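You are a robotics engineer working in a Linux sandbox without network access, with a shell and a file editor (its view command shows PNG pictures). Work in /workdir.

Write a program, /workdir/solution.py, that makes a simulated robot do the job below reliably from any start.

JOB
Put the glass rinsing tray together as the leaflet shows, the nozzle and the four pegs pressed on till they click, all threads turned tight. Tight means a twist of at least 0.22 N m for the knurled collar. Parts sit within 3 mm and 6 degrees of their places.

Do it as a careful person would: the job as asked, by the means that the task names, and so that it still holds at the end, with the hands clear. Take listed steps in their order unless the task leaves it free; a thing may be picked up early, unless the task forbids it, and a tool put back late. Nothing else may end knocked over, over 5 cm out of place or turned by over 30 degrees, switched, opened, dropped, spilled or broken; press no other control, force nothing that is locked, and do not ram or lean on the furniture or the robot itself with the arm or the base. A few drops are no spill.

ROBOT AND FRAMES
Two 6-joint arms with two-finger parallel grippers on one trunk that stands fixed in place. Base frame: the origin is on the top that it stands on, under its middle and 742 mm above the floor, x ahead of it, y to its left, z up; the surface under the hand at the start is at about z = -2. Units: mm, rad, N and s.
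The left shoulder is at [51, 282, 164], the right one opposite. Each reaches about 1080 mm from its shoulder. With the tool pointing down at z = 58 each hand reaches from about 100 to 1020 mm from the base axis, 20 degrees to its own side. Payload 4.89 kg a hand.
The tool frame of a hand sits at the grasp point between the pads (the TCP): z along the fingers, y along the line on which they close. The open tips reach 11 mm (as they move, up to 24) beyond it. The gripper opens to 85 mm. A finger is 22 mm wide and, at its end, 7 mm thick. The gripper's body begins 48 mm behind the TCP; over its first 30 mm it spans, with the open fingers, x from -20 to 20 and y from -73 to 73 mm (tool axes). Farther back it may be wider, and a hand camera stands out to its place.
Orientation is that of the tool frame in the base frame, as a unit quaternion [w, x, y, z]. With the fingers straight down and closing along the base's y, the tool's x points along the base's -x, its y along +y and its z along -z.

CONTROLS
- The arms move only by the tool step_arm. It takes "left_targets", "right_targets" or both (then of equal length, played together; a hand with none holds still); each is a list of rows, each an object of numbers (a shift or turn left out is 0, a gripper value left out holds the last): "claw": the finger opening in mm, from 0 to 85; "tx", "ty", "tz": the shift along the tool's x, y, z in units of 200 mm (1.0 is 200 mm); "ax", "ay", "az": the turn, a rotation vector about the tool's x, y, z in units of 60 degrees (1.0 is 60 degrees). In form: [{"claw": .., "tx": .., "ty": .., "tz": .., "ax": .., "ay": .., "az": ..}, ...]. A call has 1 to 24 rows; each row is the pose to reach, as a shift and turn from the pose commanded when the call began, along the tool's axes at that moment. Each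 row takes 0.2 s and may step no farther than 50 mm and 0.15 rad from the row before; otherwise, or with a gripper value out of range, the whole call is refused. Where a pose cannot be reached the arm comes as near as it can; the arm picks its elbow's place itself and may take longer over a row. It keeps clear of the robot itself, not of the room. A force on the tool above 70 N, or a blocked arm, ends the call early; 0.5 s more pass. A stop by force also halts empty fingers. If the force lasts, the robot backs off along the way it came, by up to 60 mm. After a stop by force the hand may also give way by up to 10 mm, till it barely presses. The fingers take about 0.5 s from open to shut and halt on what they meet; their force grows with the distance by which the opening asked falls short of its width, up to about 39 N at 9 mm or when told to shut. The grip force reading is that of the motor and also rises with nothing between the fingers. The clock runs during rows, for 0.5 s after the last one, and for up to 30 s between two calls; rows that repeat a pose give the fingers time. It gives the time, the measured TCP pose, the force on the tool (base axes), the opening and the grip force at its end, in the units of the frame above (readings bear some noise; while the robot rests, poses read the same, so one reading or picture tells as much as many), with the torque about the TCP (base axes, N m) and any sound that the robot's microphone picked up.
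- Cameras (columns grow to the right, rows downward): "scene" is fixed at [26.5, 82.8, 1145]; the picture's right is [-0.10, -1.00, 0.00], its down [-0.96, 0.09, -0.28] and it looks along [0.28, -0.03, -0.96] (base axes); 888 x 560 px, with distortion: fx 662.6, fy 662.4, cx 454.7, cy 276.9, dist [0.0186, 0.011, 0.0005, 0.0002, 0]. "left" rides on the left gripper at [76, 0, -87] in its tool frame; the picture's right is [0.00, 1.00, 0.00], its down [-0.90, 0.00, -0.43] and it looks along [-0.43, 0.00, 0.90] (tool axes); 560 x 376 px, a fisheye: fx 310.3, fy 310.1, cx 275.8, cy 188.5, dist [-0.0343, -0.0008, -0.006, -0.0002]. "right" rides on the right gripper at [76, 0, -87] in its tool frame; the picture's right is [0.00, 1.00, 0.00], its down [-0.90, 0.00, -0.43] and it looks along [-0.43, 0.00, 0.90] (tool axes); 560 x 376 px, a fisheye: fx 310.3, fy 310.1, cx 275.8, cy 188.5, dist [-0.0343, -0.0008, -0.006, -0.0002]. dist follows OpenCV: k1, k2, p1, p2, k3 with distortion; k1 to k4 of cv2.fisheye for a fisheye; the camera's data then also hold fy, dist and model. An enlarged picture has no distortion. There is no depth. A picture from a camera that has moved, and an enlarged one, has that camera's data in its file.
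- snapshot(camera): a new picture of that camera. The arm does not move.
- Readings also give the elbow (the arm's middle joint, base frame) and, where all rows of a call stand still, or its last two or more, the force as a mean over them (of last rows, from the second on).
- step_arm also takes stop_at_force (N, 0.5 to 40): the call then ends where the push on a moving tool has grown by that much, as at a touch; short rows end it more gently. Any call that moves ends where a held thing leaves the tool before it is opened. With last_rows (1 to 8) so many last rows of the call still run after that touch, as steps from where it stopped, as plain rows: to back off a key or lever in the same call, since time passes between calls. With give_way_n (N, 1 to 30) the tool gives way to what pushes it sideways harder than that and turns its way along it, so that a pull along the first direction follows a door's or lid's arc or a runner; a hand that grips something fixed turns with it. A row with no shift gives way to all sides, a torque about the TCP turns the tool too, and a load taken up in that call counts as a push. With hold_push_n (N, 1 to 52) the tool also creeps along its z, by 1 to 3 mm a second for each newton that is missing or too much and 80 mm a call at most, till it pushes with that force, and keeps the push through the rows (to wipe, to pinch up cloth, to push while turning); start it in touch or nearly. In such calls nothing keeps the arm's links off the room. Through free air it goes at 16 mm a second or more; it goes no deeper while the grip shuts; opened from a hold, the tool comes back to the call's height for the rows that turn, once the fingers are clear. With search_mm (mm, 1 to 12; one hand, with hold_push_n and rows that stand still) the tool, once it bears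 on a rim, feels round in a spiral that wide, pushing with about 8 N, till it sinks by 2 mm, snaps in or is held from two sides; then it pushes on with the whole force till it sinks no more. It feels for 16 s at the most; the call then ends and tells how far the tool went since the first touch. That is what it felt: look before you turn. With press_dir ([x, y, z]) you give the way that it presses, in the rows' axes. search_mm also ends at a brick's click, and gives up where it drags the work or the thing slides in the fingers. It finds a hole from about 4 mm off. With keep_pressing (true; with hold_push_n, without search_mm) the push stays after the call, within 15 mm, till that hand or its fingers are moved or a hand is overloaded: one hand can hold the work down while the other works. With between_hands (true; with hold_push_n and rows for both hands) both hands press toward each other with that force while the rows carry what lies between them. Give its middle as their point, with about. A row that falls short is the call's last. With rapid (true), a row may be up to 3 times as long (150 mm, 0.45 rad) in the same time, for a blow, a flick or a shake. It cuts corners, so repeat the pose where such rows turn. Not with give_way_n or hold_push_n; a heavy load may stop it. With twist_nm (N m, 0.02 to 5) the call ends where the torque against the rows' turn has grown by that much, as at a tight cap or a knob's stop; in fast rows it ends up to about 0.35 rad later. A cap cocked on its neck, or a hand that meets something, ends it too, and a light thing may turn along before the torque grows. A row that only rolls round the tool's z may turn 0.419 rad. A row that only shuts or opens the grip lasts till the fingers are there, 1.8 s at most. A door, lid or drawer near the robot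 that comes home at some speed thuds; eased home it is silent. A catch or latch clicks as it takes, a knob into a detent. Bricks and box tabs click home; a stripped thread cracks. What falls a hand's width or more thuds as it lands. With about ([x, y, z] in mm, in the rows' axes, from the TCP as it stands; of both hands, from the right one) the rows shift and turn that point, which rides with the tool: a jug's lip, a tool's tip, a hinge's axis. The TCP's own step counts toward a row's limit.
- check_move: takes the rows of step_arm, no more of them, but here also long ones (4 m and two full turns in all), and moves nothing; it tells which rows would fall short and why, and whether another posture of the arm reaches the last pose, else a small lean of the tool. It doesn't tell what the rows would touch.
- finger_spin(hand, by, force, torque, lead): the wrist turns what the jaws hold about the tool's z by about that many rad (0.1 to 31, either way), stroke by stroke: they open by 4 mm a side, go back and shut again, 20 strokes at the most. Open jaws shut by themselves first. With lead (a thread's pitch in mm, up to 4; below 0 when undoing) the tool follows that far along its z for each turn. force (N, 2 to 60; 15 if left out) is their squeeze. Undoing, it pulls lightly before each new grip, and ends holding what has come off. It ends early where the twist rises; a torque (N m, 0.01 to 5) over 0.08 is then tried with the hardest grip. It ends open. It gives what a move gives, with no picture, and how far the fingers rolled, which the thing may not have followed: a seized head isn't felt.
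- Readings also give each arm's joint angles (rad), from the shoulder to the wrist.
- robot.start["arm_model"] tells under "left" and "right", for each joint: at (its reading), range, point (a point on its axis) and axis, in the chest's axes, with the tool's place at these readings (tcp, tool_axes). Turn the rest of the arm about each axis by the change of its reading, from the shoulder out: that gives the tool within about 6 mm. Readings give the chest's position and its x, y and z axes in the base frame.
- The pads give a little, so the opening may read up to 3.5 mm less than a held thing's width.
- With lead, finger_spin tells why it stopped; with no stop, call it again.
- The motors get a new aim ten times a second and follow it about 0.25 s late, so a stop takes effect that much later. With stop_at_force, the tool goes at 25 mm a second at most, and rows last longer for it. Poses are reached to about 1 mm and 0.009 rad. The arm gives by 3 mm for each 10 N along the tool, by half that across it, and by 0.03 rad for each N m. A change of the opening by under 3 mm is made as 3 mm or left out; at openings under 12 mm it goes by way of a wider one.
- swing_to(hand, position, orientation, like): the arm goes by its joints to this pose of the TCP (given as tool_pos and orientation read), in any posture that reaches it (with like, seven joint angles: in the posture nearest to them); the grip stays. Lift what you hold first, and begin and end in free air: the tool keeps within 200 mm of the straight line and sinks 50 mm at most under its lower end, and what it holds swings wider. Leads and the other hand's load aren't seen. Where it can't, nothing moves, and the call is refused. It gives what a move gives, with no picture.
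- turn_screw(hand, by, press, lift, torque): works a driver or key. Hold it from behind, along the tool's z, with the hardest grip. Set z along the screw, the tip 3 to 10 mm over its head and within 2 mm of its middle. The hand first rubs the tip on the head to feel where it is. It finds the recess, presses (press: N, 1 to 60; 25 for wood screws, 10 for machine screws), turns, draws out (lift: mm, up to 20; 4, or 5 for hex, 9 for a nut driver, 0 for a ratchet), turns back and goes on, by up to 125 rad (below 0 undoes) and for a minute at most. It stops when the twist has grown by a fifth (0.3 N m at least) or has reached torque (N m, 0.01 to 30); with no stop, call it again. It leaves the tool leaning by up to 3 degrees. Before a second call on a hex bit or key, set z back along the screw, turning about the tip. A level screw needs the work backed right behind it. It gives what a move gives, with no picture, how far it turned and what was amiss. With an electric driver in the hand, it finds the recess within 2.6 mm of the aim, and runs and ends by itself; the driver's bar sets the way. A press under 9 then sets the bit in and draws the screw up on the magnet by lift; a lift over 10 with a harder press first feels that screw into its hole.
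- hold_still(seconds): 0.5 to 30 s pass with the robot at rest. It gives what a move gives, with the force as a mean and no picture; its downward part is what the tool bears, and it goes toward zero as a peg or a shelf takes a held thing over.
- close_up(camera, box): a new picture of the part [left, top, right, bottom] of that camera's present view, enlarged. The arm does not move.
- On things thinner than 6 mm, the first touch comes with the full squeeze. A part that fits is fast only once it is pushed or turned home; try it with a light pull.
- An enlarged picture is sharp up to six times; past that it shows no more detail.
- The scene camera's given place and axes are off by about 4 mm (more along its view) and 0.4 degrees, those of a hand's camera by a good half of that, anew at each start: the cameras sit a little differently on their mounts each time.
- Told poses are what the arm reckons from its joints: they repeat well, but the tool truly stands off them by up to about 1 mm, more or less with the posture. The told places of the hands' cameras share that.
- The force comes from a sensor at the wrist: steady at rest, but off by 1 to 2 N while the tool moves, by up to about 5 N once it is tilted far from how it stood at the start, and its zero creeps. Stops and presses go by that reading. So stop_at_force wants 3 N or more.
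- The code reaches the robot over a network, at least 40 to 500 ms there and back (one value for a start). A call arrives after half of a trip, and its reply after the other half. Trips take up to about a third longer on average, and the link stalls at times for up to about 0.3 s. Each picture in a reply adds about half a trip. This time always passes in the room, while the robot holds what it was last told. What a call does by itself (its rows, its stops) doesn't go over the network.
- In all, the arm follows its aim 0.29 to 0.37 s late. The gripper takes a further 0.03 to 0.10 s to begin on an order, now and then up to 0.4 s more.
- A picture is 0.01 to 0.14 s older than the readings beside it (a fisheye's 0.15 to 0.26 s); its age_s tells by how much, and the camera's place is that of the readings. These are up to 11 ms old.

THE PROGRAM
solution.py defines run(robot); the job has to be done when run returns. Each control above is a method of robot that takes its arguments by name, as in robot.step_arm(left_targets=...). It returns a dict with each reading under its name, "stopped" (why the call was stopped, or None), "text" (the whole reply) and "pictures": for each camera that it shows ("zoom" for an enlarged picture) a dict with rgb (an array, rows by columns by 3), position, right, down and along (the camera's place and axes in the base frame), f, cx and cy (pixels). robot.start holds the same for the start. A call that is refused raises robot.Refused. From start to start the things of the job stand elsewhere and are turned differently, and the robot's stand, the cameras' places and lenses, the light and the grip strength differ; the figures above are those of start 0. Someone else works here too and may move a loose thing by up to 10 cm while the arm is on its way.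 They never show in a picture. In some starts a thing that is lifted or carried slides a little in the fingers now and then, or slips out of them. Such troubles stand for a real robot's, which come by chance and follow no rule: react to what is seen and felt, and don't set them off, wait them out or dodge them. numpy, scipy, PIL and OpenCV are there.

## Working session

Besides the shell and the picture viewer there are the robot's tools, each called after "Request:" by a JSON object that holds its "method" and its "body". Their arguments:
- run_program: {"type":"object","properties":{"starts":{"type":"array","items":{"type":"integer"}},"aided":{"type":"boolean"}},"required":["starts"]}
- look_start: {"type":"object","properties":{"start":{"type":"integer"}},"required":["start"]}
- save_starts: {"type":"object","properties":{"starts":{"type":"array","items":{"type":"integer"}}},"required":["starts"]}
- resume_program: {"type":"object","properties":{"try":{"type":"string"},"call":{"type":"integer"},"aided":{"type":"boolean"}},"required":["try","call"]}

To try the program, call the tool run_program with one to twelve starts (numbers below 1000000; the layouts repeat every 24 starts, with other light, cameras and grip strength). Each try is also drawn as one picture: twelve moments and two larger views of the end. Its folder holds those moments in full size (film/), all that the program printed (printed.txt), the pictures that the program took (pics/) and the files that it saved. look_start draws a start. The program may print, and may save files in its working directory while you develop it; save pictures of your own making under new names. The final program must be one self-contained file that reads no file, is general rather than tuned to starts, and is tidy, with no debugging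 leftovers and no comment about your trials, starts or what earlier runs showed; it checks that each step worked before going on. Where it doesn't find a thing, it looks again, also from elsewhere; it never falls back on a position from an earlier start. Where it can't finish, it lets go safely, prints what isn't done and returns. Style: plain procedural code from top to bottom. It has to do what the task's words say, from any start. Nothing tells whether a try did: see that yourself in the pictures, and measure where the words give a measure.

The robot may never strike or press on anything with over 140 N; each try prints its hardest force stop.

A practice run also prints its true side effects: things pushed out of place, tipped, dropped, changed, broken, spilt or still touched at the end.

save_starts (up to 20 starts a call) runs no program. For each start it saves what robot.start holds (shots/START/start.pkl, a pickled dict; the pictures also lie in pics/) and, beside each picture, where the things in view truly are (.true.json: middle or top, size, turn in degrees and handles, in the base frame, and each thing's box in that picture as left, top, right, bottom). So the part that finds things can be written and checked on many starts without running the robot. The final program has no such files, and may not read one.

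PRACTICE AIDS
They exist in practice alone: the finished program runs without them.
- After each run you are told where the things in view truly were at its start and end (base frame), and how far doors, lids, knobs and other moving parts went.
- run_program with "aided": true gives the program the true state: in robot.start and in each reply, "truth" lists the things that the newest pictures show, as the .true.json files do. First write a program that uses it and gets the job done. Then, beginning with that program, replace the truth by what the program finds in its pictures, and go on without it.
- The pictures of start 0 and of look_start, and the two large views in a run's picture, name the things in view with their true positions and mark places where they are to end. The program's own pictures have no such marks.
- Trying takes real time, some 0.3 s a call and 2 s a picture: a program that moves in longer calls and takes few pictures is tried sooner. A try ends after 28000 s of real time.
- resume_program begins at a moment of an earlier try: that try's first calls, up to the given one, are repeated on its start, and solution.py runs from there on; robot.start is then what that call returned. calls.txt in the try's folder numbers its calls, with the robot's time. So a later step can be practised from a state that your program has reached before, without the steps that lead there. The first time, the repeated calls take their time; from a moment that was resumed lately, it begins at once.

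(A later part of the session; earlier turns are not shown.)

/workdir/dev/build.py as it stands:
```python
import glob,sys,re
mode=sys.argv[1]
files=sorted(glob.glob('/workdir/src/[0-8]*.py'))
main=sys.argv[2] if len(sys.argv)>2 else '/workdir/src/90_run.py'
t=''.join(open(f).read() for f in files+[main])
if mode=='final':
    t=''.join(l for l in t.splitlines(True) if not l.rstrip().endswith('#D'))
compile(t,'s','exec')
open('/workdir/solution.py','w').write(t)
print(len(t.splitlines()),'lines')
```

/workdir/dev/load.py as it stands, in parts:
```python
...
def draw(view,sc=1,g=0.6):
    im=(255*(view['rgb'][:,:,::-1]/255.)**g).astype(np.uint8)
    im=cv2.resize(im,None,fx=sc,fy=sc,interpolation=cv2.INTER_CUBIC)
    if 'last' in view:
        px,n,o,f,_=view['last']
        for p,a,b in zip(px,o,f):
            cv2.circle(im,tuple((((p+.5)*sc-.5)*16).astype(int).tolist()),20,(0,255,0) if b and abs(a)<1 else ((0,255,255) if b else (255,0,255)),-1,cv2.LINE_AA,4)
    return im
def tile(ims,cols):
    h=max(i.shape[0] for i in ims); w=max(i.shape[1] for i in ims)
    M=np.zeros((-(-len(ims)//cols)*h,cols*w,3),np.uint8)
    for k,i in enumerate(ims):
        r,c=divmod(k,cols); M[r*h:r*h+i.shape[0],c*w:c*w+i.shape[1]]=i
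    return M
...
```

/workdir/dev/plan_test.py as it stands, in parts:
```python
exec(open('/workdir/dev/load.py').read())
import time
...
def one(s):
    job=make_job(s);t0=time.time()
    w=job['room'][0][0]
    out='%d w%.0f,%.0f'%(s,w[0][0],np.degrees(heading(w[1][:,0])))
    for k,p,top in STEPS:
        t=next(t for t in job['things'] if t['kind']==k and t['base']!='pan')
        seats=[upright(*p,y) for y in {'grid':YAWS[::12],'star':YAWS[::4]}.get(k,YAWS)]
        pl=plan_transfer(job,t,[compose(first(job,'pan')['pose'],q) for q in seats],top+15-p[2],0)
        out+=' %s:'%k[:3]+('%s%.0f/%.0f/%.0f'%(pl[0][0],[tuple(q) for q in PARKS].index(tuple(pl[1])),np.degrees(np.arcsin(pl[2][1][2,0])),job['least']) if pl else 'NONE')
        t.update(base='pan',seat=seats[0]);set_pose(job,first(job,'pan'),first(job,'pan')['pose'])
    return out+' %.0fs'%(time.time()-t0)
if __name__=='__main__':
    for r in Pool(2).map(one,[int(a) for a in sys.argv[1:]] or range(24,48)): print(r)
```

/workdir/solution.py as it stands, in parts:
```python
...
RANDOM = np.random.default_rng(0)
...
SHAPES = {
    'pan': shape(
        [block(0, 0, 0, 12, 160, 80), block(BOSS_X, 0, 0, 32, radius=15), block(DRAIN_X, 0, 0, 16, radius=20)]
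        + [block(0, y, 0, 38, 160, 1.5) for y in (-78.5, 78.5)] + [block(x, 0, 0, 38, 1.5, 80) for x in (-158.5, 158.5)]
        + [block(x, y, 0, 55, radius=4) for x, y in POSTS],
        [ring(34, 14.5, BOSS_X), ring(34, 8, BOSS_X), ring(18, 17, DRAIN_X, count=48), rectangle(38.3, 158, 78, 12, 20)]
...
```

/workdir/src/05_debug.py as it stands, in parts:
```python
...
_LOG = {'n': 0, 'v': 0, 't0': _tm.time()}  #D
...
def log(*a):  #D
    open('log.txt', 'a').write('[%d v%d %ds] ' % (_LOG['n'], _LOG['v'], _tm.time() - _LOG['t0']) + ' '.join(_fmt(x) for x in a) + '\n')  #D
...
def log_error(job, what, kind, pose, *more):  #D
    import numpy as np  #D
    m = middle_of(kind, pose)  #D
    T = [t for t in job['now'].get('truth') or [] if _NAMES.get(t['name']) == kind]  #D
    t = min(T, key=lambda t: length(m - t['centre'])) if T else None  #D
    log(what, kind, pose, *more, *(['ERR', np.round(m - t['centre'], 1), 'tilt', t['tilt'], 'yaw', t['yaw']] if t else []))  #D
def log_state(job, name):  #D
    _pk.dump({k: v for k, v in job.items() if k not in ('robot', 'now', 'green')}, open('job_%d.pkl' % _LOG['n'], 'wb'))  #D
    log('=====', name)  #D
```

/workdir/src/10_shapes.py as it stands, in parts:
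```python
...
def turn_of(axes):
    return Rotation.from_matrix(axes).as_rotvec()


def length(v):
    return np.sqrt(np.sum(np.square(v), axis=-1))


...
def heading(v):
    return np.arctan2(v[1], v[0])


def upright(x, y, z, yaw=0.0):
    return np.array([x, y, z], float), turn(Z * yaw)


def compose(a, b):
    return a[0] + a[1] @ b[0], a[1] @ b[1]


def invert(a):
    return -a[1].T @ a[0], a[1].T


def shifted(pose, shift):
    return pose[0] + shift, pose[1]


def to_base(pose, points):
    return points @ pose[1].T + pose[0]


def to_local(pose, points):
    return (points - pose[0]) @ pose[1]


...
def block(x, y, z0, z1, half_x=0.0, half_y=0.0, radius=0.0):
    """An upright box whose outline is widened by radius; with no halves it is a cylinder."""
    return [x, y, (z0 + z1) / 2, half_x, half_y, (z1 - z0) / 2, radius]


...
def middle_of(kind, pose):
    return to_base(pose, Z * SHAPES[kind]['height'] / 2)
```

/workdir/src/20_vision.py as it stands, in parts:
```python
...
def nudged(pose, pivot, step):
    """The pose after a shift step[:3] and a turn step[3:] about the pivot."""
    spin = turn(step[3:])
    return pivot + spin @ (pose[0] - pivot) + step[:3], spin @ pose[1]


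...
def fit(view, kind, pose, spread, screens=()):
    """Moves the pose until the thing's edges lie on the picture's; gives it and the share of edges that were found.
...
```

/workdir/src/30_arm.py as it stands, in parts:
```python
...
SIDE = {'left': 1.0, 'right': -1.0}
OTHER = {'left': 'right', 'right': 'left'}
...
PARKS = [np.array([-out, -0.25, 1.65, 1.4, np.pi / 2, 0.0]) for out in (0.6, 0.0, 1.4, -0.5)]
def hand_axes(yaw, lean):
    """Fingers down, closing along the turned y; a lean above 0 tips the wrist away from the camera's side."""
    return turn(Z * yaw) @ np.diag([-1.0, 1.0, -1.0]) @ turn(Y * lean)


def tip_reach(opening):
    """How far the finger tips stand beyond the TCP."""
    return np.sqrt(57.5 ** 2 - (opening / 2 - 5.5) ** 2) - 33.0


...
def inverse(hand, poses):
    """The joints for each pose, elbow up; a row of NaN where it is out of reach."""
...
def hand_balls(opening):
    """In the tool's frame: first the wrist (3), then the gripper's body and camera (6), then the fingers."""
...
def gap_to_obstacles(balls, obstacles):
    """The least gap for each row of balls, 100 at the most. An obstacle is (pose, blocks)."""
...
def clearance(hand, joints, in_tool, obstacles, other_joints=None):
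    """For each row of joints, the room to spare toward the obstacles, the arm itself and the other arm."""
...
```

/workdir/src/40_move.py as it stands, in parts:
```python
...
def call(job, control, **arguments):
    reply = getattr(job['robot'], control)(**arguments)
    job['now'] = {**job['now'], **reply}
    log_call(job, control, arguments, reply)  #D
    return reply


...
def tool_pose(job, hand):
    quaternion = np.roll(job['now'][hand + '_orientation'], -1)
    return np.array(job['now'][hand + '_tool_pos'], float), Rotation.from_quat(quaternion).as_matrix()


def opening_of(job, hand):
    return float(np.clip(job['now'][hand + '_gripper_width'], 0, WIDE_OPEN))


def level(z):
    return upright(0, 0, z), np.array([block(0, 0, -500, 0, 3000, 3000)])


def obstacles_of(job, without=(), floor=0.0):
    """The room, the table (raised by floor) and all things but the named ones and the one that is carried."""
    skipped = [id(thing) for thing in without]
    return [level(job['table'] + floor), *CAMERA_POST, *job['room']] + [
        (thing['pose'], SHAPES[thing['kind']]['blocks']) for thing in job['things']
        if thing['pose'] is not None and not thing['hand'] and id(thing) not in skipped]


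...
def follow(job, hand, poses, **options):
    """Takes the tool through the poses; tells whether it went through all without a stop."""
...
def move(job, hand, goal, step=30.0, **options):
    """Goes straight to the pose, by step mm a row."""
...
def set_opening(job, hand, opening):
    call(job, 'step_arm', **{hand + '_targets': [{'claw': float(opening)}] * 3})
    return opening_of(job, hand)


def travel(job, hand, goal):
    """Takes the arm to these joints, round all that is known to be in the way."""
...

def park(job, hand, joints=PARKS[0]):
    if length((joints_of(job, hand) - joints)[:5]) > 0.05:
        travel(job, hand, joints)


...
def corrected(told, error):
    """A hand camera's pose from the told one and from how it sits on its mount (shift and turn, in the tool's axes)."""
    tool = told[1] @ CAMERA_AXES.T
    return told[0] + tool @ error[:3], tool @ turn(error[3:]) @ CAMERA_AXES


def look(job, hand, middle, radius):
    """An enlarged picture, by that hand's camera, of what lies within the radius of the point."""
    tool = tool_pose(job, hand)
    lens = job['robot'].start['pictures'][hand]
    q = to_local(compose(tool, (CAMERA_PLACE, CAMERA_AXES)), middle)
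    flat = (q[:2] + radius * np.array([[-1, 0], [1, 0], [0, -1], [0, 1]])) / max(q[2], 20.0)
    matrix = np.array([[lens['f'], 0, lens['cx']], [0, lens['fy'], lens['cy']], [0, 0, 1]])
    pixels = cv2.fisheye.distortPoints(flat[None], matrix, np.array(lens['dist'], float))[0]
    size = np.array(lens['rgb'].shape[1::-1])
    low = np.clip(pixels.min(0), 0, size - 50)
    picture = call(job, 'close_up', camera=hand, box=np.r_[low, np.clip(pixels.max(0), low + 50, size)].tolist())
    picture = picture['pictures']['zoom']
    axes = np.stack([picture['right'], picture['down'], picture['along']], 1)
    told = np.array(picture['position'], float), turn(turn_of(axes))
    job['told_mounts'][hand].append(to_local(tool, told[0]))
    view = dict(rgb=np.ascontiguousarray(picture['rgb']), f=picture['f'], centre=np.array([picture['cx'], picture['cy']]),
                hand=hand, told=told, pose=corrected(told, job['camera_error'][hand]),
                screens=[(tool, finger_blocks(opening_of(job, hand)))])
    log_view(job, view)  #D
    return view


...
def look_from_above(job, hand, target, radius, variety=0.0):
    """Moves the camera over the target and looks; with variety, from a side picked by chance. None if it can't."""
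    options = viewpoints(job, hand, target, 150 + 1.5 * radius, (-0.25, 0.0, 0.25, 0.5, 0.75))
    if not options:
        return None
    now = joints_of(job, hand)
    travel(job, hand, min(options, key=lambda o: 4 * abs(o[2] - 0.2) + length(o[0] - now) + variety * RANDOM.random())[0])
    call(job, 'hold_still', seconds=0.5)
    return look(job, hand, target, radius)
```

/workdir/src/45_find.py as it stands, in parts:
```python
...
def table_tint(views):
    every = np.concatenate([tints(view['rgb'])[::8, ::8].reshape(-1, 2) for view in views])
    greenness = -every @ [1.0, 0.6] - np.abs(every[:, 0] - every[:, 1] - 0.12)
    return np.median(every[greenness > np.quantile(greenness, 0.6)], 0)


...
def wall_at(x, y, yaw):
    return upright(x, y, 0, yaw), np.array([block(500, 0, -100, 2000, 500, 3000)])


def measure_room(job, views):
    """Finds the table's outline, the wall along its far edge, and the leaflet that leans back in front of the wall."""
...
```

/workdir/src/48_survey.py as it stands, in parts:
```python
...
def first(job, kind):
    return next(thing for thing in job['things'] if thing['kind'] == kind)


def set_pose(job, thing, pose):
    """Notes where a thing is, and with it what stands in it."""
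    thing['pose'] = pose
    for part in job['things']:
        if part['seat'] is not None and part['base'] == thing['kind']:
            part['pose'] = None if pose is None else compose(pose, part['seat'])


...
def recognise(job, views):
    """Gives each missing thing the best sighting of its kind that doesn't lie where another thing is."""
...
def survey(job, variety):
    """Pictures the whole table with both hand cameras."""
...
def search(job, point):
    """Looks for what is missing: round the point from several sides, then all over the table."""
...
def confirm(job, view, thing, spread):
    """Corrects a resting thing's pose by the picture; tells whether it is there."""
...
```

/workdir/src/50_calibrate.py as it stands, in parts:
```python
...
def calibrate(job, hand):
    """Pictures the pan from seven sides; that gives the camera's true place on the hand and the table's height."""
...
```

```bash
cd /workdir && cat > src/60_plan.py <<'E'


# ---------------------------------------------------------------- planning how a part is taken and brought

# The width between the pads, and the heights on the part between which they lie.
GRIPS = {'stem': (12, 28, 48), 'strainer': (12, 10.5, 21), 'seal': (26, 1.5, 9), 'collar': (42, 8, 25),
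         'star': (24, 9.5, 14), 'nozzle': (18, 6, 17), 'grid': (6, 31, 46), 'peg': (24, 2.5, 17)}
YAWS = np.radians(np.arange(0, 360, 15))
PLAY = 18.0
APPROACH = 55.0


def grasp_on(kind, yaw, lean, lying=False):
    """The tool's pose in the part's frame, with the pads as deep on the part as what it rests on allows."""
    width, low, high = GRIPS[kind]
    axes, slant, height = hand_axes(yaw, lean), max(abs(lean), 1e-3), 0.6 * (high - low)
    if lying:
        offset = 22 * max(np.cos(slant), 0) - width / 2 + 2.3
    else:
        offset = min(height / np.sin(2 * slant), 11 / np.cos(slant)) - height * np.tan(slant)
    tip = low * Z + np.copysign(1, lean) * (11 * axes[:, 0] - offset * hand_axes(yaw, 0)[:, 0])
    return tip - tip_reach(width) * axes[:, 2], axes


def grasp_families(kind, pose):
    """The ways to grip a part as it rests, as (cost, grasps); the grasps of a family differ only by the part's symmetry."""
    down = -pose[1][2]
    if down[2] < -0.9:
        yaws = np.radians([90, 270]) if kind == 'grid' else YAWS
        return [(abs(lean) / 10 + (lean < 0), [grasp_on(kind, yaw, np.radians(lean)) for yaw in yaws])
                for lean in (0, 15, -15, 30, -30, 45)]
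    leans = ((0, -42), (0.5, -34), (1, -50), (1.5, 56), (2, 66), (0, 94), (0, -94), (1, 80), (1, -80), (1, 110), (1, -110),
             (2, -66), (2, 125), (2, -125), (3, -140))
    return [(cost, [grasp_on(kind, heading(down) + np.pi * (lean > 0), np.radians(lean), True)]) for cost, lean in leans]


def backed_off(pose, distance):
    return shifted(pose, -distance * pose[1][:, 2])


def effort(hand, poses, opening, obstacles, other_joints, rise):
    """For each pose of the tool, how hard it is to reach and to leave again upward; infinite where it can't be done."""
    in_tool = hand_balls(opening)
    joints = inverse(hand, poses)
    room = np.where(clearance(hand, joints, in_tool, obstacles, other_joints) > 0, 100.0, -1.0)
    ways = [[shifted(pose, Z * up) for pose in poses] for up in (14, 35, rise, rise + 40)]
    for way in ways + [[backed_off(pose, APPROACH) for pose in poses]]:
        free = room > 0
        room[free] = np.minimum(room[free], clearance(hand, inverse(hand, way)[free], in_tool, obstacles, other_joints))
    return np.where(room > 3, 20 / np.clip(room, 3, 14) + 0.15 * np.abs(joints[:, 5])
                    + 0.3 * np.abs(joints[:, 4] - np.pi / 2) + 0.5 * np.abs(joints[:, 2] - 2.0), np.inf)


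def plan_transfer(job, thing, places, rise, variety):
    """The easiest way to bring a part to one of the places; its cost is infinite if there is none."""
    obstacles, opening = obstacles_of(job, [thing]), GRIPS[thing['kind']][0] + PLAY
    options = [(0.7 * rank + cost + variety * RANDOM.random(), hand, other, grasps)
               for (rank, other), hand in product(enumerate(PARKS), SIDE)
               for cost, grasps in grasp_families(thing['kind'], thing['pose'])]
    plan = dict(cost=np.inf)
    for cost, hand, other, grasps in sorted(options, key=lambda option: option[0]):
        if cost + 2.8 > plan['cost']:
            break
        taking = effort(hand, [compose(thing['pose'], grasp) for grasp in grasps], opening, obstacles, other, 50)
        grasp, cost = grasps[taking.argmin()], cost + taking.min()
        if cost < plan['cost']:
            total = cost + effort(hand, [compose(place, grasp) for place in places], opening - 6, obstacles, other, rise)
            if total.min() < plan['cost']:
                plan = dict(cost=total.min(), hand=hand, other=other, grasp=grasp, place=total.argmin())
    log('plan', thing['kind'], *plan.values())  #D
    return plan


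def handy_places(job, thing):
    """Free places on the table near the part where, resting as it does now, it is easy to take."""
    kind, pose = thing['kind'], thing['pose']
    middle, obstacles = middle_of(kind, pose), obstacles_of(job, [thing])
    spots = np.array([(x, y, middle[2], SHAPES[kind]['size']) for x, y in product(range(150, 600, 40), range(-560, 561, 40))
                      if cv2.pointPolygonTest(job['table_corners'], (x, y), True) > 90])
    spots = spots[gap_to_obstacles(spots, obstacles[1:]) > 20, :3]
    places = [nudged(pose, middle, np.r_[spot - middle, 0, 0, yaw])
              for spot in spots[np.argsort(length(spots - middle))] for yaw in YAWS[::2]]
    poses = [compose(place, grasp_families(kind, pose)[0][1][0]) for place in places]
    costs = np.min([effort(hand, poses, GRIPS[kind][0] + PLAY + 16, obstacles, PARKS[0], 50) for hand in SIDE], 0)
    return [places[i] for i in np.argsort(costs + np.linspace(0, 1.5, len(costs)))[:40] if np.isfinite(costs[i])]
E
python3 - <<'E'
p='/workdir/dev/plan_test.py';t=open(p).read()
a=t.index("        t=next(t for t in job");b=t.index("        t.update(base='pan'")
t=t[:a]+'''        seats=[upright(*p,y) for y in {'grid':YAWS[::12],'star':YAWS[::4]}.get(k,YAWS)]
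        P=[compose(first(job,'pan')['pose'],q) for q in seats]
        d=lambda pl:'%s%.0f/%.0f/%.0f'%(pl['hand'][0],[tuple(q) for q in PARKS].index(tuple(pl['other'])),np.degrees(np.arctan2(pl['grasp'][1][2,0],-pl['grasp'][1][2,2])),pl['cost']) if 'hand' in pl else 'NONE'
        free=[t for t in job['things'] if t['kind']==k and t['base']!='pan']
        pl,t=min([(plan_transfer(job,t,P,top+15-p[2],0),t) for t in free],key=lambda a:a[0]['cost'])
        if pl['cost']>(7 if k=='peg' else 20):
            R=[]
            for t in free:
                H=handy_places(job,t);R.append((plan_transfer(job,t,H,40,0),t,H))
            p2,t,H=min(R,key=lambda a:a[0]['cost'])
            out+=' [%s]'%d(p2)
            if 'hand' in p2:
                t['pose']=H[p2['place']];pl=plan_transfer(job,t,P,top+15-p[2],0)
        out+=' %s:'%k[:3]+d(pl)
'''+t[b:]
open(p,'w').write(t)
E
export OMP_NUM_THREADS=1 OPENBLAS_NUM_THREADS=1; python3 dev/plan_test.py | sed -E 's/ (ste|str|sea|col|sta|noz|gri):[^ ]*//g; s/peg://g'
```

```text
multiprocessing.pool.RemoteTraceback: 
"""
Traceback (most recent call last):
  File "/workdir/dev/plan_test.py", line 34, in one
    H=handy_places(job,t);R.append((plan_transfer(job,t,H,40,0),t,H))
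  File "/workdir/src/60_plan.py", line 80, in handy_places
    spots = spots[gap_to_obstacles(spots, obstacles[1:]) > 20, :3]
                  ~~~~~~~~~~~~~~~~^^^^^^^^^^^^^^^^^^^^^^
  File "/workdir/src/30_arm.py", line 121, in gap_to_obstacles
    gaps[near] = np.minimum(gaps[near], block_distance(local[near], blocks) - balls[near][:, 3])
                 ~~~~~~~~~~^^^^^^^^^^^^^^^^^^^^^^^^^^^^^^^^^^^^^^^^^^^^^^^^^^^^^^^^^^^^^^^^^^^^^
ValueError: operands could not be broadcast together with shapes (7,4) (7,) 
"""

The above exception was the direct cause of the following exception:

Traceback (most recent call last):
  File "/workdir/dev/plan_test.py", line 43, in <module>
    for r in Pool(2).map(one,[int(a) for a in sys.argv[1:]] or range(24,48)): print(r)
             ~~~~~~~~~~~^^^^^^^^^^^^^^^^^^^^^^^^^^^^^^^^^^^^^^^^^^^^^^^^^^^^
ValueError: operands could not be broadcast together with shapes (7,4) (7,) 
```

```bash
cd /workdir && sed -i 's/gap_to_obstacles(spots, obstacles\[1:\])/gap_to_obstacles(spots[:, None], obstacles[1:])/' src/60_plan.py; export OMP_NUM_THREADS=1 OPENBLAS_NUM_THREADS=1; python3 dev/plan_test.py 2>&1 | tail -24| sed -E 's/ (ste|str|sea|col|sta|noz|gri):[^ ]*//g; s/peg://g'
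```

```text
24 w765,6 r0/-42/4 r0/-42/4 r0/-42/4 r2/-50/7 6s
25 w730,-2 r0/-42/4 r0/80/5 r0/80/5 [r0/125/6] r0/-42/4 8s
26 w697,6 r0/-50/5 r0/-50/5 l1/56/6 r0/-66/6 9s
27 w741,-7 r0/-42/4 r0/-50/4 l1/66/7 [l0/-94/3] r0/-42/4 10s
28 w740,-3 r0/-42/4 r0/-66/6 l1/-50/6 r0/-66/6 6s
29 w745,-1 r0/-42/4 r0/-42/4 r0/-42/4 l1/-66/7 5s
30 w773,-5 r0/-42/4 r0/-42/4 l0/80/5 l1/80/6 5s
31 w735,0 r0/56/5 r0/56/6 r0/66/6 [r0/-110/5] r0/-42/3 9s
32 w753,-5 r0/-42/4 r0/80/5 r0/80/5 l1/80/5 5s
33 w740,2 r0/-42/4 r0/80/5 l0/80/5 r0/80/5 7s
34 w767,6 r0/-42/4 r0/-42/4 r0/-42/4 r0/-50/5 5s
35 w760,-1 r0/-42/4 r0/-34/4 r0/80/5 [r0/-94/3] r0/-42/4 9s
36 w738,3 r0/-42/3 r0/-42/4 r0/-50/5 l0/80/5 5s
37 w767,5 r0/-42/4 [r0/-94/3] l0/-42/6 r0/-42/4 [r0/-94/4] r2/-34/5 25s
38 w731,4 r0/56/5 l0/80/5 r0/-66/7 [r0/-94/4] r0/-42/4 7s
39 w692,-1 r0/-42/5 [l0/94/3] r2/-42/5 l0/80/5 [r0/110/5] r0/-42/4 20s
40 w703,2 r0/-50/5 l0/80/5 r0/56/6 l1/80/6 4s
41 w695,6 r0/-42/4 r0/-42/4 [r0/-94/3] r0/-42/4 [l1/-94/4] r0/-42/4 11s
42 w752,4 r0/-42/4 r0/-42/5 r0/80/5 [l1/94/4] r0/-42/4 8s
43 w767,-4 r0/-42/3 r0/-42/4 r0/-42/4 [r0/-94/4] r0/-42/3 6s
44 w646,6 l0/-42/4 r0/-42/4 [r0/125/6] r0/-42/4 [NONE] NONE 8s
45 w743,4 l0/-42/4 r0/-42/4 [r0/-94/3] r0/-42/4 [r0/94/4] r0/-42/4 12s
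46 w750,2 r0/-42/4 l0/80/5 [r0/-94/3] r0/-42/4 l1/80/5 9s
47 w730,-2 r0/-42/4 r0/80/6 [r0/-50/7] r0/-42/3 [NONE] NONE 10s
```

```bash
cd /workdir && python3 - <<'E'
p='/workdir/src/40_move.py';t=open(p).read()
t=t.replace("""    tool = tool_pose(job, hand)
    lens =""","""    call(job, 'hold_still', seconds=0.5)
    tool = tool_pose(job, hand)
    lens =""")
t=t.replace("""    call(job, 'hold_still', seconds=0.5)
    return look(job, hand, target, radius)""","""    return look(job, hand, target, radius)""")
t=t.replace('''def park(job''','''def travel_to(job, hand, pose):
    travel(job, hand, inverse(hand, [pose])[0])


def park(job''')
open(p,'w').write(t)
p='/workdir/src/60_plan.py';t=open(p).read()
a=t.index("    leans = (");b=t.index("    return [(cost, [grasp_on(kind, heading")
t=t[:a]+"""    leans = ((0, -42), (0.5, -34), (1, -50), (1.5, 56), (2, 66), (2.5, -66), (4, 94), (4, -94), (4.5, 80), (4.5, -80),
             (5, 110), (5, -110), (6, 125), (6, -125), (7, -140))
"""+t[b:]
open(p,'w').write(t)
E
cat > src/70_handle.py <<'E'


# ---------------------------------------------------------------- taking a part and building it in

def spread_of(thing, shift):
    """How unsure a resting thing's pose is, if it may be off by about this shift."""
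    turnable = thing['kind'] in ('pan', 'holder', 'grid') or abs(thing['pose'][1][2, 2]) < 0.9
    return shift, shift, 0.5, 0, 0, turnable * 0.6 * shift / SHAPES[thing['kind']]['size']


def stand_of(job, thing):
    return first(job, 'holder') if thing['base'] == 'holder' else thing


def check_from_above(job, hand, thing):
    """Makes sure that a thing is still where it was, and looks for it if not; tells whether it was there."""
    middle = middle_of(thing['kind'], thing['pose'])
    view = look_from_above(job, hand, middle, 130)
    if not view or confirm(job, view, thing, spread_of(thing, 3)):
        return True
    set_pose(job, thing, None)
    search(job, middle)
    return False


def check_grip(job, thing):
    if not -4.5 < opening_of(job, thing['hand']) - GRIPS[thing['kind']][0] < 2:
        raise RuntimeError('the %s is not in the fingers' % thing['kind'])


def take(job, thing, plan):
    """Goes to the part, aims by a last close look, grips it and lifts it."""
    hand, kind, stand = plan['hand'], thing['kind'], stand_of(job, thing)
    width = GRIPS[kind][0]
    set_opening(job, hand, width + PLAY)
    travel_to(job, hand, backed_off(compose(thing['pose'], plan['grasp']), APPROACH))
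    view = look(job, hand, middle_of(kind, thing['pose']), SHAPES[kind]['size'] + 30)
    if not confirm(job, view, stand, spread_of(stand, 2)):
        raise RuntimeError('the %s is no longer where it was' % kind)
    goal = compose(thing['pose'], plan['grasp'])
    move(job, hand, backed_off(goal, APPROACH - 10))
    if not move(job, hand, goal, step=5, stop_at_force=8) and length(tool_pose(job, hand)[0] - goal[0]) > 2.5:
        raise RuntimeError('the fingers met something on their way to the %s' % kind)
    log('at grasp', tool_pose(job, hand)[0] - goal[0])  #D
    set_opening(job, hand, width - 2 if kind == 'seal' else max(width - 12, 0))
    position, axes = compose(invert(tool_pose(job, hand)), thing['pose'])
    thing.update(hand=hand, hold=(position * [1, 0, 1], axes), base=None, seat=None)
    move(job, hand, shifted(tool_pose(job, hand), 50 * Z), step=12)
    check_grip(job, thing)


def check_hold(job, view, thing):
    """Measures by the picture how the part sits in the fingers."""
    back = invert(tool_pose(job, thing['hand']))
    screens = [(compose(back, pose), blocks) for pose, blocks in view['screens']]
    inside = dict(view, pose=compose(back, view['pose']), screens=screens)
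    hold, share = fit(inside, thing['kind'], thing['hold'], (1, 0.3, 1, 0.005, 0.02, 0.005))
    log_error(job, 'held', thing['kind'], compose(invert(back), thing['hold']), share, hold[0] - thing['hold'][0], np.degrees(turn_of(hold[1] @ thing['hold'][1].T)))  #D


def insert(job, thing, seat, entry):
    """Carries the part over its seat, aims by a look, and lowers it until it bears."""
    hand, pan = thing['hand'], first(job, 'pan')
    rise = entry - seat[0][2]
    travel_to(job, hand, shifted(compose(compose(pan['pose'], seat), invert(thing['hold'])), Z * (rise + 20)))
    view = look(job, hand, to_base(pan['pose'], seat[0] + Z * rise), 100)
    check_grip(job, thing)
    confirm(job, view, pan, spread_of(pan, 1.5))
    check_hold(job, view, thing)
    goal = compose(compose(pan['pose'], seat), invert(thing['hold']))
    move(job, hand, shifted(goal, Z * (rise + 6)))
    log('hover', tool_pose(job, hand)[0] - goal[0])  #D
    follow(job, hand, [shifted(goal, Z * up) for up in np.arange(rise + 5, -12, -2.0)], stop_at_force=5)
    log('inserted', to_local(pan['pose'], compose(tool_pose(job, hand), thing['hold'])[0]))  #D


def let_go(job, thing, rise):
    hand = thing['hand']
    set_opening(job, hand, GRIPS[thing['kind']][0] + PLAY - 6)
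    thing.update(hand=None, pose=compose(tool_pose(job, hand), thing['hold']))
    move(job, hand, shifted(tool_pose(job, hand), Z * rise), step=15)
E
cat > src/80_setup.py <<'E'


def new_job(robot):
    things = [dict(kind=kind, pose=None, hand=None, hold=None, base=None, seat=None) for kind in KINDS]
    unknown_room = [level(90), wall_at(620, 0, 0.14), wall_at(620, 0, -0.14),
                    (upright(890, 0, 0), np.array([block(0, 0, 0, 275, 500, 460)]))]
    job = dict(robot=robot, now=robot.start, things=things, table=-5.0, room=unknown_room,
               camera_error={hand: np.zeros(6) for hand in SIDE}, told_mounts={hand: [] for hand in SIDE})
    first(job, 'stem').update(base='holder', seat=upright(0, 0, 6))
    return job


def get_to_know(job):
    """Finds the room and all things, and calibrates both hand cameras."""
    for hand in SIDE:
        pose = tool_pose(job, hand)
        move(job, hand, shifted(pose, Z * max(340 - pose[0][2], 1)))
    views = survey(job, 0)
    job['table_tint'] = {hand: table_tint([view for view in views if view['hand'] == hand]) for hand in SIDE}
    measure_room(job, views)
    recognise(job, views)
    for hand in ('right', 'left'):
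        calibrate(job, hand)
    for view in views:
        view['pose'] = corrected(view['told'], job['camera_error'][view['hand']])
    for thing in job['things'][1:]:
        set_pose(job, thing, None)
    recognise(job, views)
    log_state(job, 'known')  #D
E
cat > dev/m_try.py <<'E'

STEPS=[('stem',(96,0,13),34),('strainer',(-15,0,11),18),('seal',(96,0,34),88),('collar',(96,0,26),88)]
def run(robot):
    job = new_job(robot)
    get_to_know(job)
    pan = first(job,'pan')
    for k,p,entry in STEPS:
        t = next(t for t in job['things'] if t['kind']==k and t['base']!='pan')
        seats=[upright(*p,y) for y in {'grid':YAWS[::12],'star':YAWS[::4]}.get(k,YAWS)]
        for _ in range(2):
            plan = plan_transfer(job,t,[compose(pan['pose'],q) for q in seats],entry+20-p[2],0)
            hand = plan['hand']
            park(job, OTHER[hand], plan['other'])
            set_opening(job,hand,85)
            if check_from_above(job,hand,pan) and check_from_above(job,hand,stand_of(job,t)): break
        take(job,t,plan)
        insert(job,t,seats[plan['place']],entry)
        log_state(job,'inserted '+k)
        if k=='collar':
            call(job,'finger_spin',hand=hand,by=31,lead=2,torque=0.3)
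        let_go(job,t,entry+20-p[2])
        t.update(base='pan',seat=seats[plan['place']])
        look(job,hand,t['pose'][0],60)
        log_error(job,'placed',k,compose(pan['pose'],t['seat']))
        log_error(job,'pan','pan',pan['pose'])
        log_state(job,'placed '+k)
E
python3 dev/build.py dev dev/m_try.py
```

```text
1161 lines
```

Request:
{"method": "run_program", "body": {"starts": [5], "aided": true}}

```text
start 5: the program ran to its end; ended at 405 s after 218 calls; force stops 0; side effects: none; picture: runs/010_start5/film.png
truly, at the start (base frame, mm): rinser pan middle [258.0, 49.0, 19.0], turned -15.0 degrees; drain strainer middle [470.0, 116.0, 2.0], turned -15.0 degrees; valve stem middle [410.0, -438.0, 34.0], turned -100.0 degrees; red seal middle [169.0, -109.0, -4.0], turned 139.0 degrees; black rinser star middle [349.0, -184.0, -2.0], turned 25.0 degrees; drip grid middle [310.0, 251.0, 14.0], turned -81.0 degrees; drip grid middle [315.0, 421.0, 14.0], turned 41.0 degrees; knurled collar middle [542.0, -283.0, 4.0], turned -84.0 degrees; spray nozzle middle [448.0, 386.0, 2.0], turned 165.0 degrees; blue glass peg middle [360.0, -313.0, 1.0], turned 42.0 degrees; blue glass peg middle [225.0, -237.0, 1.0], turned 32.0 degrees; blue glass peg middle [470.0, -283.0, 1.0], turned -137.0 degrees; blue glass peg middle [520.0, -412.0, 1.0], turned 22.0 degrees; leaflet middle [618.0, -8.0, 124.0], turned -88.0 degrees; stem holder middle [410.0, -438.0, 2.0], turned -100.0 degrees
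truly, at the end (base frame, mm): rinser pan middle [258.0, 49.0, 19.0], turned -15.0 degrees; drain strainer middle [244.0, 53.0, 14.0], turned -45.0 degrees; valve stem middle [350.0, 24.0, 40.0], turned -1.0 degrees; red seal middle [350.0, 25.0, 50.0], turned 175.0 degrees; black rinser star middle [349.0, -184.0, -2.0], turned 25.0 degrees; drip grid middle [310.0, 251.0, 14.0], turned -81.0 degrees; drip grid middle [315.0, 421.0, 14.0], turned 41.0 degrees; knurled collar middle [352.0, 26.0, 48.0], turned -9.0 degrees; spray nozzle middle [448.0, 386.0, 2.0], turned 165.0 degrees; blue glass peg middle [360.0, -313.0, 1.0], turned 42.0 degrees; blue glass peg middle [225.0, -237.0, 1.0], turned 32.0 degrees; blue glass peg middle [470.0, -283.0, 1.0], turned -137.0 degrees; blue glass peg middle [520.0, -412.0, 1.0], turned 22.0 degrees; leaflet middle [618.0, -8.0, 124.0], turned -88.0 degrees
```

```bash
cd /workdir && cat > dev/lg.sh <<'E'
#!/bin/bash
# lg.sh run [from] [to] [all]
awk -v a=${2:-0} -v b=${3:-99999} '{n=substr($1,2)+0; if(n>=a&&n<=b)print}' /workdir/runs/$1*/log.txt | { if [ -z "$4" ]; then grep -v '    \. '; else cat; fi; } | sed -E 's/ ax\[-?0.0, -?0.0, 1.0\]//; s/, / /g; s/step_arm //; s/ +/ /g' | cut -c1-${W:-260}
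E
chmod +x dev/lg.sh; dev/lg.sh 010 100 | grep -v found
```

```text
[116 v36 139s] calibrated left pan [257.85 49.4 -8.46] yaw-15.3 [1.01 2.23 -1.63 -0.09 -0.12 0.1] ERR [-0.2 0.4 0.0] tilt 0 yaw -15.0
[116 v36 149s] ===== known
[116 v36 149s] plan stem 3.13 right [-0.6 -0.25 1.65 1.4 1.57 0.0] [-0.01 0.0 52.5] ax[0.0 0.0 -1.0] yaw165.0 5
[121 v37 161s] confirm pan [258.32 49.73 -8.11] yaw-15.2 0.91 moved [0.47 0.33 0.35] ERR [0.3 0.7 0.4] tilt 0 yaw -15.0
[124 v38 166s] confirm holder [409.45 -437.41 -5.1] yaw-9.6 1.0 moved [-0.42 1.24 0.05] ERR [-0.5 0.6 3.9] tilt 0 yaw -100.0
[128 v39 169s] confirm holder [409.3 -437.12 -5.98] yaw-9.5 0.98 moved [-0.16 0.28 -0.88] ERR [-0.7 0.9 3.0] tilt 0 yaw -100.0
[130 v39 172s] at grasp [0.31 -0.18 0.18]
[135 v40 181s] confirm pan [258.06 49.35 -7.81] yaw-15.1 0.81 moved [-0.25 -0.38 0.3] ERR [0.1 0.4 0.7] tilt 0 yaw -15.0
[135 v40 181s] held stem [348.69 23.78 44.32] ax[0.002 0.002 1.0] yaw59.8 0.72 [0.75 0.35 1.98] [0.12 0.1 -0.0] ERR [-1.2 -1.1 3.8] tilt 0 yaw -33.0
[136 v40 182s] hover [0.45 0.22 26.63]
[137 v40 184s] ! stopped in row 6 (right hand): the force on the tool changed by as much as was asked; the commanded pose now lies on the row's line as far along as the tool got | 
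[137 v40 184s] inserted [96.48 -0.02 35.43]
[137 v40 184s] ===== inserted stem
[141 v41 188s] placed stem [350.76 24.38 5.19] yaw59.9 ERR [-0.2 0.4 1.7] tilt 0 yaw -31.0
[141 v41 188s] pan pan [258.06 49.35 -7.81] yaw-15.1 ERR [0.1 0.4 0.7] tilt 0 yaw -15.0
[141 v41 188s] ===== placed stem
[141 v41 189s] plan strainer 3.11 left [-0.6 -0.25 1.65 1.4 1.57 0.0] [-0.01 0.0 35.0] ax[0.0 0.0 -1.0] yaw165.0 23
[146 v42 196s] confirm pan [258.16 49.36 -8.47] yaw-15.3 0.99 moved [0.1 0.01 -0.66] ERR [0.2 0.4 0.0] tilt 0 yaw -15.0
[149 v43 200s] confirm strainer [470.26 115.96 -7.79] yaw0.0 0.84 moved [0.25 -0.11 0.08] ERR [0.3 -0.0 0.7] tilt 0 yaw -15.0
[153 v44 203s] confirm strainer [470.24 115.86 -8.02] yaw0.0 0.94 moved [-0.02 -0.1 -0.23] ERR [0.2 -0.1 0.5] tilt 0 yaw -15.0
[155 v44 206s] at grasp [0.57 -0.17 -0.28]
[160 v45 214s] confirm pan [257.9 49.32 -8.33] yaw-15.4 0.68 moved [-0.26 -0.04 0.14] ERR [-0.1 0.3 0.2] tilt 0 yaw -15.0
[160 v45 214s] held strainer [243.75 54.58 30.28] ax[0.001 0.002 1.0] yaw-30.4 0.78 [-0.04 0.02 0.43] [0.02 -0.06 0.0] ERR [-0.2 0.6 0.8] tilt 0 yaw -46.0
[161 v45 215s] hover [0.24 -0.12 12.81]
[162 v45 217s] ! stopped in row 9 (left hand): the force on the tool changed by as much as was asked; the commanded pose now lies on the row's line as far along as the tool got | 
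[162 v45 217s] inserted [-14.93 -0.19 12.41]
[162 v45 217s] ===== inserted strainer
[166 v46 221s] placed strainer [243.43 53.29 2.67] yaw-30.4 ERR [-0.6 0.3 -0.8] tilt 0 yaw -45.0
[166 v46 221s] pan pan [257.9 49.32 -8.33] yaw-15.4 ERR [-0.1 0.3 0.2] tilt 0 yaw -15.0
[166 v46 221s] ===== placed strainer
[166 v46 221s] plan seal 3.14 left [-0.6 -0.25 1.65 1.4 1.57 0.0] [-0.0 0.0 25.51] ax[0.0 0.0 -1.0] yaw120.0 2
[170 v47 225s] confirm pan [258.0 49.18 -8.19] yaw-15.3 0.99 moved [0.1 -0.14 0.14] ERR [0.0 0.2 0.3] tilt 0 yaw -15.0
[173 v48 228s] confirm seal [169.34 -108.69 -10.7] yaw0.0 0.92 moved [-0.92 -1.7 -0.35] ERR [0.3 0.3 -2.5] tilt 0 yaw 139.0
[177 v49 232s] confirm seal [169.73 -109.44 -10.89] yaw0.0 0.96 moved [0.39 -0.75 -0.2] ERR [0.7 -0.4 -2.7] tilt 0 yaw 139.0
[179 v49 235s] at grasp [-0.23 0.04 0.19]
[184 v50 243s] confirm pan [258.2 49.32 -8.27] yaw-15.4 0.93 moved [0.2 0.14 -0.08] ERR [0.2 0.3 0.2] tilt 0 yaw -15.0
[184 v50 243s] held seal [349.81 24.66 99.31] ax[-0.003 0.0 1.0] yaw14.6 0.89 [-0.56 0.28 0.52] [-0.0 -0.34 0.0] ERR [0.8 -1.3 -2.5] tilt 0 yaw 153.0
[185 v50 244s] hover [-0.11 -0.48 59.78]
[187 v50 252s] ! stopped in row 5 (left hand): the force on the tool changed by as much as was asked; the commanded pose now lies on the row's line as far along as the tool got | 
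[187 v50 252s] inserted [96.22 0.1 51.18]
[187 v50 252s] ===== inserted seal
[191 v51 256s] placed seal [350.76 23.85 25.73] yaw14.6 ERR [0.8 -1.1 -22.1] tilt 13 yaw 150.0
[191 v51 256s] pan pan [258.2 49.32 -8.27] yaw-15.4 ERR [0.2 0.3 0.2] tilt 0 yaw -15.0
[191 v51 256s] ===== placed seal
[191 v51 256s] plan collar 3.06 right [-0.6 -0.25 1.65 1.4 1.57 0.0] [-0.01 0.0 30.37] ax[0.0 0.0 -1.0] yaw180.0 4
[196 v52 264s] confirm pan [258.54 50.0 -7.95] yaw-15.2 0.93 moved [0.34 0.68 0.32] ERR [0.5 1.0 0.5] tilt 0 yaw -15.0
[199 v53 267s] confirm collar [541.55 -282.76 -5.57] yaw0.0 1.0 moved [0.0 -1.33 0.11] ERR [-0.4 0.2 2.9] tilt 0 yaw -84.0
[203 v54 271s] confirm collar [541.44 -282.59 -7.28] yaw0.0 1.0 moved [-0.12 0.17 -1.7] ERR [-0.6 0.4 1.2] tilt 0 yaw -84.0
[205 v54 273s] at grasp [-0.13 -0.71 0.1]
[210 v55 282s] confirm pan [258.06 49.64 -8.06] yaw-15.1 0.95 moved [-0.48 -0.36 -0.11] ERR [0.1 0.6 0.4] tilt 0 yaw -15.0
[210 v55 282s] held collar [350.43 23.86 99.92] ax[0.003 0.0 1.0] yaw44.8 0.91 [-0.1 0.48 0.31] [0.18 -0.21 0.0] ERR [-0.5 -0.1 1.4] tilt 0 yaw -39.0
[211 v55 283s] hover [0.06 0.11 67.98]
[213 v55 290s] ! stopped in row 7 (right hand): the force on the tool changed by as much as was asked; the commanded pose now lies on the row's line as far along as the tool got | 
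[213 v55 290s] inserted [96.5 -0.14 47.08]
[213 v55 290s] ===== inserted collar
[214 v55 364s] ! None | fingers rolled: 18.326 ; strokes: 7
[218 v56 369s] placed collar [350.75 24.64 17.94] yaw44.9 ERR [-1.3 -1.4 -17.6] tilt 2 yaw -9.0
[218 v56 369s] pan pan [258.06 49.64 -8.06] yaw-15.1 ERR [0.1 0.6 0.4] tilt 0 yaw -15.0
[218 v56 369s] ===== placed collar
```

```bash
cd /workdir && W=170 dev/lg.sh 010 129 216 a | grep -E '^\[(131|132|137|138|156|162|180|181|186|187|188|206|212|213|214) ' | grep ' \. '; cat > dev/show.py <<'E'
exec(open('/workdir/dev/load.py').read())
run=glob.glob('/workdir/runs/'+sys.argv[1]+'*')[0];sc=float(sys.argv[2])
V=views(run)
ims=[]
for a in sys.argv[3:]:
    im=draw(V[int(a)-1],sc,0.8);cv2.putText(im,'v'+a,(3,14),0,.5,(0,255,255));ims.append(im)
cv2.imwrite('/workdir/v/a.png',tile(ims,min(len(ims),int(1500/560/sc))))
E
python3 dev/show.py 010 0.6 39 40 45 50 51 55 56 46
```

```text
[131 v39 173s] . right 3 [409.6 -437.3 52.7] F [0.6 0.2 0.5] T [-0.01 0.1 0.02] w 12.2 47.0
[132 v39 176s] . right 5 [409.9 -437.6 102.6] F [0.0 -0.2 -0.7] T [0.03 0.0 -0.01] w 12.2 46.7
[137 v40 184s] . right 19 {'stop_at_force': 5} [351.2 24.5 80.3] F [-0.3 -1.4 0.6] T [0.07 0.08 0.03] w 11.5 46.6
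[138 v40 185s] . right 3 [351.3 24.6 80.4] F [0.2 -0.8 0.2] T [0.1 0.06 0.02] w 24.3 0.1
[156 v44 208s] . left 3 [470.7 115.7 26.8] F [-0.3 -0.2 0.3] T [0.01 -0.06 0.01] w 12.2 47.1
[162 v45 217s] . left 12 {'stop_at_force': 5} [243.8 52.8 38.9] F [-0.1 -0.5 1.0] T [0.04 -0.04 0.02] w 12.2 47.0
[180 v49 236s] . left 3 [169.4 -109.4 15.3] F [-0.3 0.0 1.3] T [0.02 0.0 0.01] w 24.3 2.6
[181 v49 238s] . left 5 [169.5 -109.0 64.8] F [-0.3 -0.6 -0.3] T [0.08 -0.05 0.0] w 24.3 2.0
[186 v50 249s] . left 20 {'stop_at_force': 5} [351.2 24.2 73.6] F [0.3 -0.4 -0.1] T [0.03 0.04 0.01] w 25.3 5.8
[187 v50 252s] . left 16 {'stop_at_force': 5} [351.0 24.0 69.1] F [-1.0 0.0 -0.4] T [-0.02 -0.13 0.02] w 25.0 4.0
[188 v50 253s] . left 3 [349.9 23.9 69.5] F [-0.3 0.2 0.1] T [-0.05 -0.04 0.02] w 38.4 0.1
[206 v54 275s] . right 3 [541.6 -282.2 23.0] F [0.3 -0.4 0.6] T [-0.04 0.08 0.01] w 41.6 47.0
[212 v55 288s] . right 20 {'stop_at_force': 5} [350.8 25.0 77.0] F [0.6 -0.3 -1.1] T [0.05 0.09 0.01] w 41.6 46.6
[213 v55 290s] . right 20 {'stop_at_force': 5} [351.3 24.7 69.3] F [0.3 -0.4 -1.4] T [0.05 0.06 0.03] w 41.6 47.1
[214 v55 364s] . finger_spin right 0 {'by': 31 'lead': 2 'torque': 0.3} [352.5 26.0 67.0] F [0.2 -0.4 -0.3] T [0.04 0.04 0.01] w 61.4 0.0
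```

View /workdir/v/a.png

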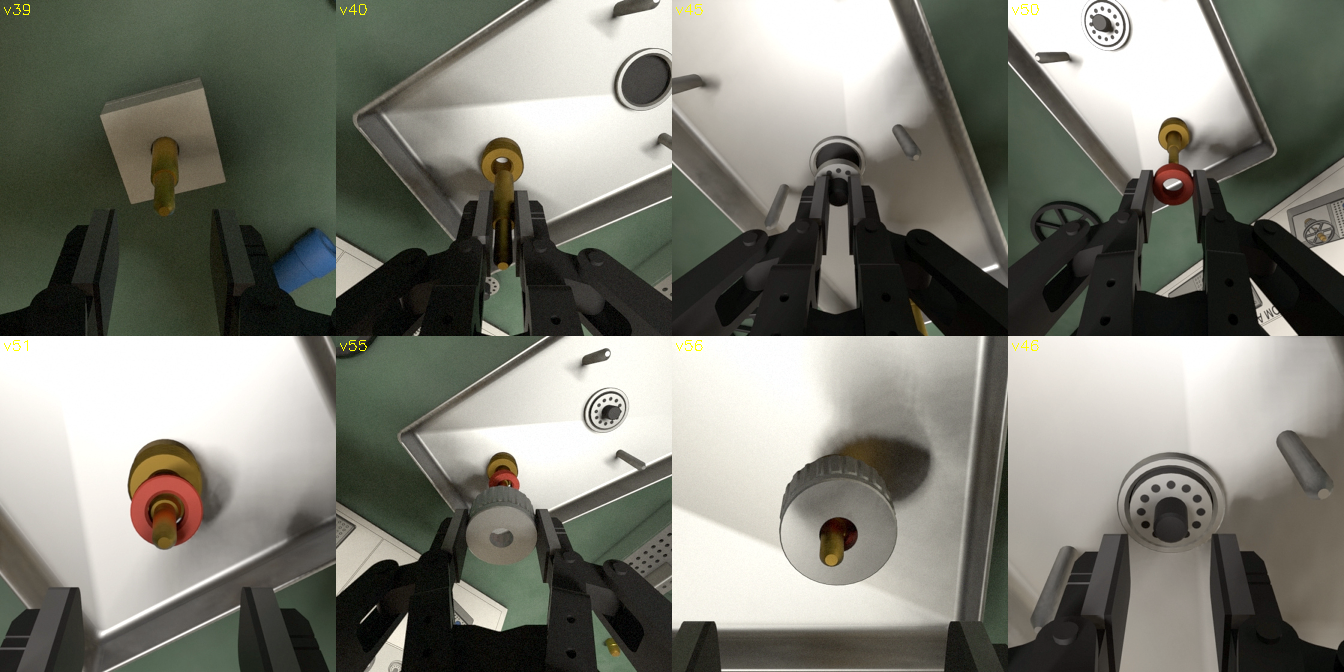

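```bash
cd /workdir && cat > dev/m_res.py <<'E'

def load_job(robot, run, n):
    import glob
    job = _pk.load(open(glob.glob('/workdir/runs/%s*/job_%d.pkl' % (run, n))[0], 'rb'))
    job.update(robot=robot, now=robot.start); _LOG['n'] = n
    return job
E
cat dev/m_res.py > /tmp/m.py; cat >> /tmp/m.py <<'E'
def run(robot):
    job=load_job(robot,'010',137); pan=first(job,'pan'); t=first(job,'stem'); hand=t['hand']
    def where(w):
        log(w, to_local(pan['pose'], compose(tool_pose(job, hand), t['hold'])[0]))
    call(job,'step_arm',**{hand+'_targets':[{}]*5},hold_push_n=10,search_mm=4); where('searched')
    let_go(job,t,60); t.update(base='pan',seat=upright(96,0,12))
    for k,p,entry in [('seal',(96,0,34),85),('collar',(96,0,26),85)]:
        t=first(job,k); t['pose'][0][2]=job['table']
        seats=[upright(*p,y) for y in YAWS]
        plan = plan_transfer(job,t,[compose(pan['pose'],q) for q in seats],entry+20-p[2],0)
        hand = plan['hand']; park(job, OTHER[hand], plan['other'])
        take(job,t,plan); insert(job,t,seats[plan['place']],entry)
        log_state(job,'inserted '+k)
        call(job,'step_arm',**{hand+'_targets':[{}]*15},hold_push_n=12,give_way_n=2); where('pushed')
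        look(job,hand,tool_pose(job,hand)[0]-20*Z,50);log_error(job,'pushed',k,compose(tool_pose(job, hand), t['hold']))
        if k=='collar':
            for i in range(3):
                r=call(job,'finger_spin',hand=hand,by=9,lead=2,torque=0.3); where('spun')
                look(job,hand,tool_pose(job,hand)[0]-20*Z,50);log_error(job,'spun',k,compose(tool_pose(job, hand), t['hold']))
                log_error(job,'pan','pan',pan['pose'])
        else:
            let_go(job,t,entry+20-p[2])
        t.update(base='pan',seat=seats[plan['place']])
        look(job,hand,t['pose'][0],60)
        log_error(job,'placed',k,compose(pan['pose'],t['seat']))
        log_state(job,'placed '+k)
E
python3 dev/build.py dev /tmp/m.py
```

```text
1167 lines
```

Request:
{"method": "resume_program", "body": {"try": "010_start5", "call": 137, "aided": true}}

```text
start 5: the program crashed; ended at 235 s after 8 calls; force stops 0; side effects: none; picture: runs/011_start5/film.png
truly, at the start (base frame, mm): rinser pan middle [258.0, 49.0, 19.0], turned -15.0 degrees; drain strainer middle [470.0, 116.0, 2.0], turned -15.0 degrees; valve stem middle [410.0, -438.0, 34.0], turned -100.0 degrees; red seal middle [169.0, -109.0, -4.0], turned 139.0 degrees; black rinser star middle [349.0, -184.0, -2.0], turned 25.0 degrees; drip grid middle [310.0, 251.0, 14.0], turned -81.0 degrees; drip grid middle [315.0, 421.0, 14.0], turned 41.0 degrees; knurled collar middle [542.0, -283.0, 4.0], turned -84.0 degrees; spray nozzle middle [448.0, 386.0, 2.0], turned 165.0 degrees; blue glass peg middle [360.0, -313.0, 1.0], turned 42.0 degrees; blue glass peg middle [225.0, -237.0, 1.0], turned 32.0 degrees; blue glass peg middle [470.0, -283.0, 1.0], turned -137.0 degrees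; blue glass peg middle [520.0, -412.0, 1.0], turned 22.0 degrees; leaflet middle [618.0, -8.0, 124.0], turned -88.0 degrees; stem holder middle [410.0, -438.0, 2.0], turned -100.0 degrees
truly, at the end (base frame, mm): rinser pan middle [258.0, 49.0, 19.0], turned -15.0 degrees; drain strainer middle [470.0, 116.0, 2.0], turned -15.0 degrees; valve stem middle [350.0, 24.0, 40.0], turned -33.0 degrees; red seal middle [169.0, -109.0, -4.0], turned 139.0 degrees; black rinser star middle [349.0, -184.0, -2.0], turned 25.0 degrees; drip grid middle [310.0, 251.0, 14.0], turned -81.0 degrees; drip grid middle [315.0, 421.0, 14.0], turned 41.0 degrees; knurled collar middle [542.0, -283.0, 4.0], turned -84.0 degrees; spray nozzle middle [448.0, 386.0, 2.0], turned 165.0 degrees; blue glass peg middle [360.0, -313.0, 1.0], turned 42.0 degrees; blue glass peg middle [225.0, -237.0, 1.0], turned 32.0 degrees; blue glass peg middle [470.0, -283.0, 1.0], turned -137.0 degrees; blue glass peg middle [520.0, -412.0, 1.0], turned 22.0 degrees; stem holder middle [410.0, -438.0, 2.0], turned -100.0 degrees; leaflet middle [618.0, -8.0, 124.0], turned -88.0 degrees
Traceback (most recent call last):
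  File "solution.py", line 1153, in run
    take(job,t,plan); insert(job,t,seats[plan['place']],entry)
    ~~~~^^^^^^^^^^^^
  File "solution.py", line 1062, in take
    view = look(job, hand, middle_of(kind, thing['pose']), SHAPES[kind]['size'] + 30)
  File "solution.py", line 611, in look
    lens = job['robot'].start['pictures'][hand]
           ~~~~~~~~~~~~~~~~~~~~~~~~~~~~~~^^^^^^
KeyError: 'left'
```

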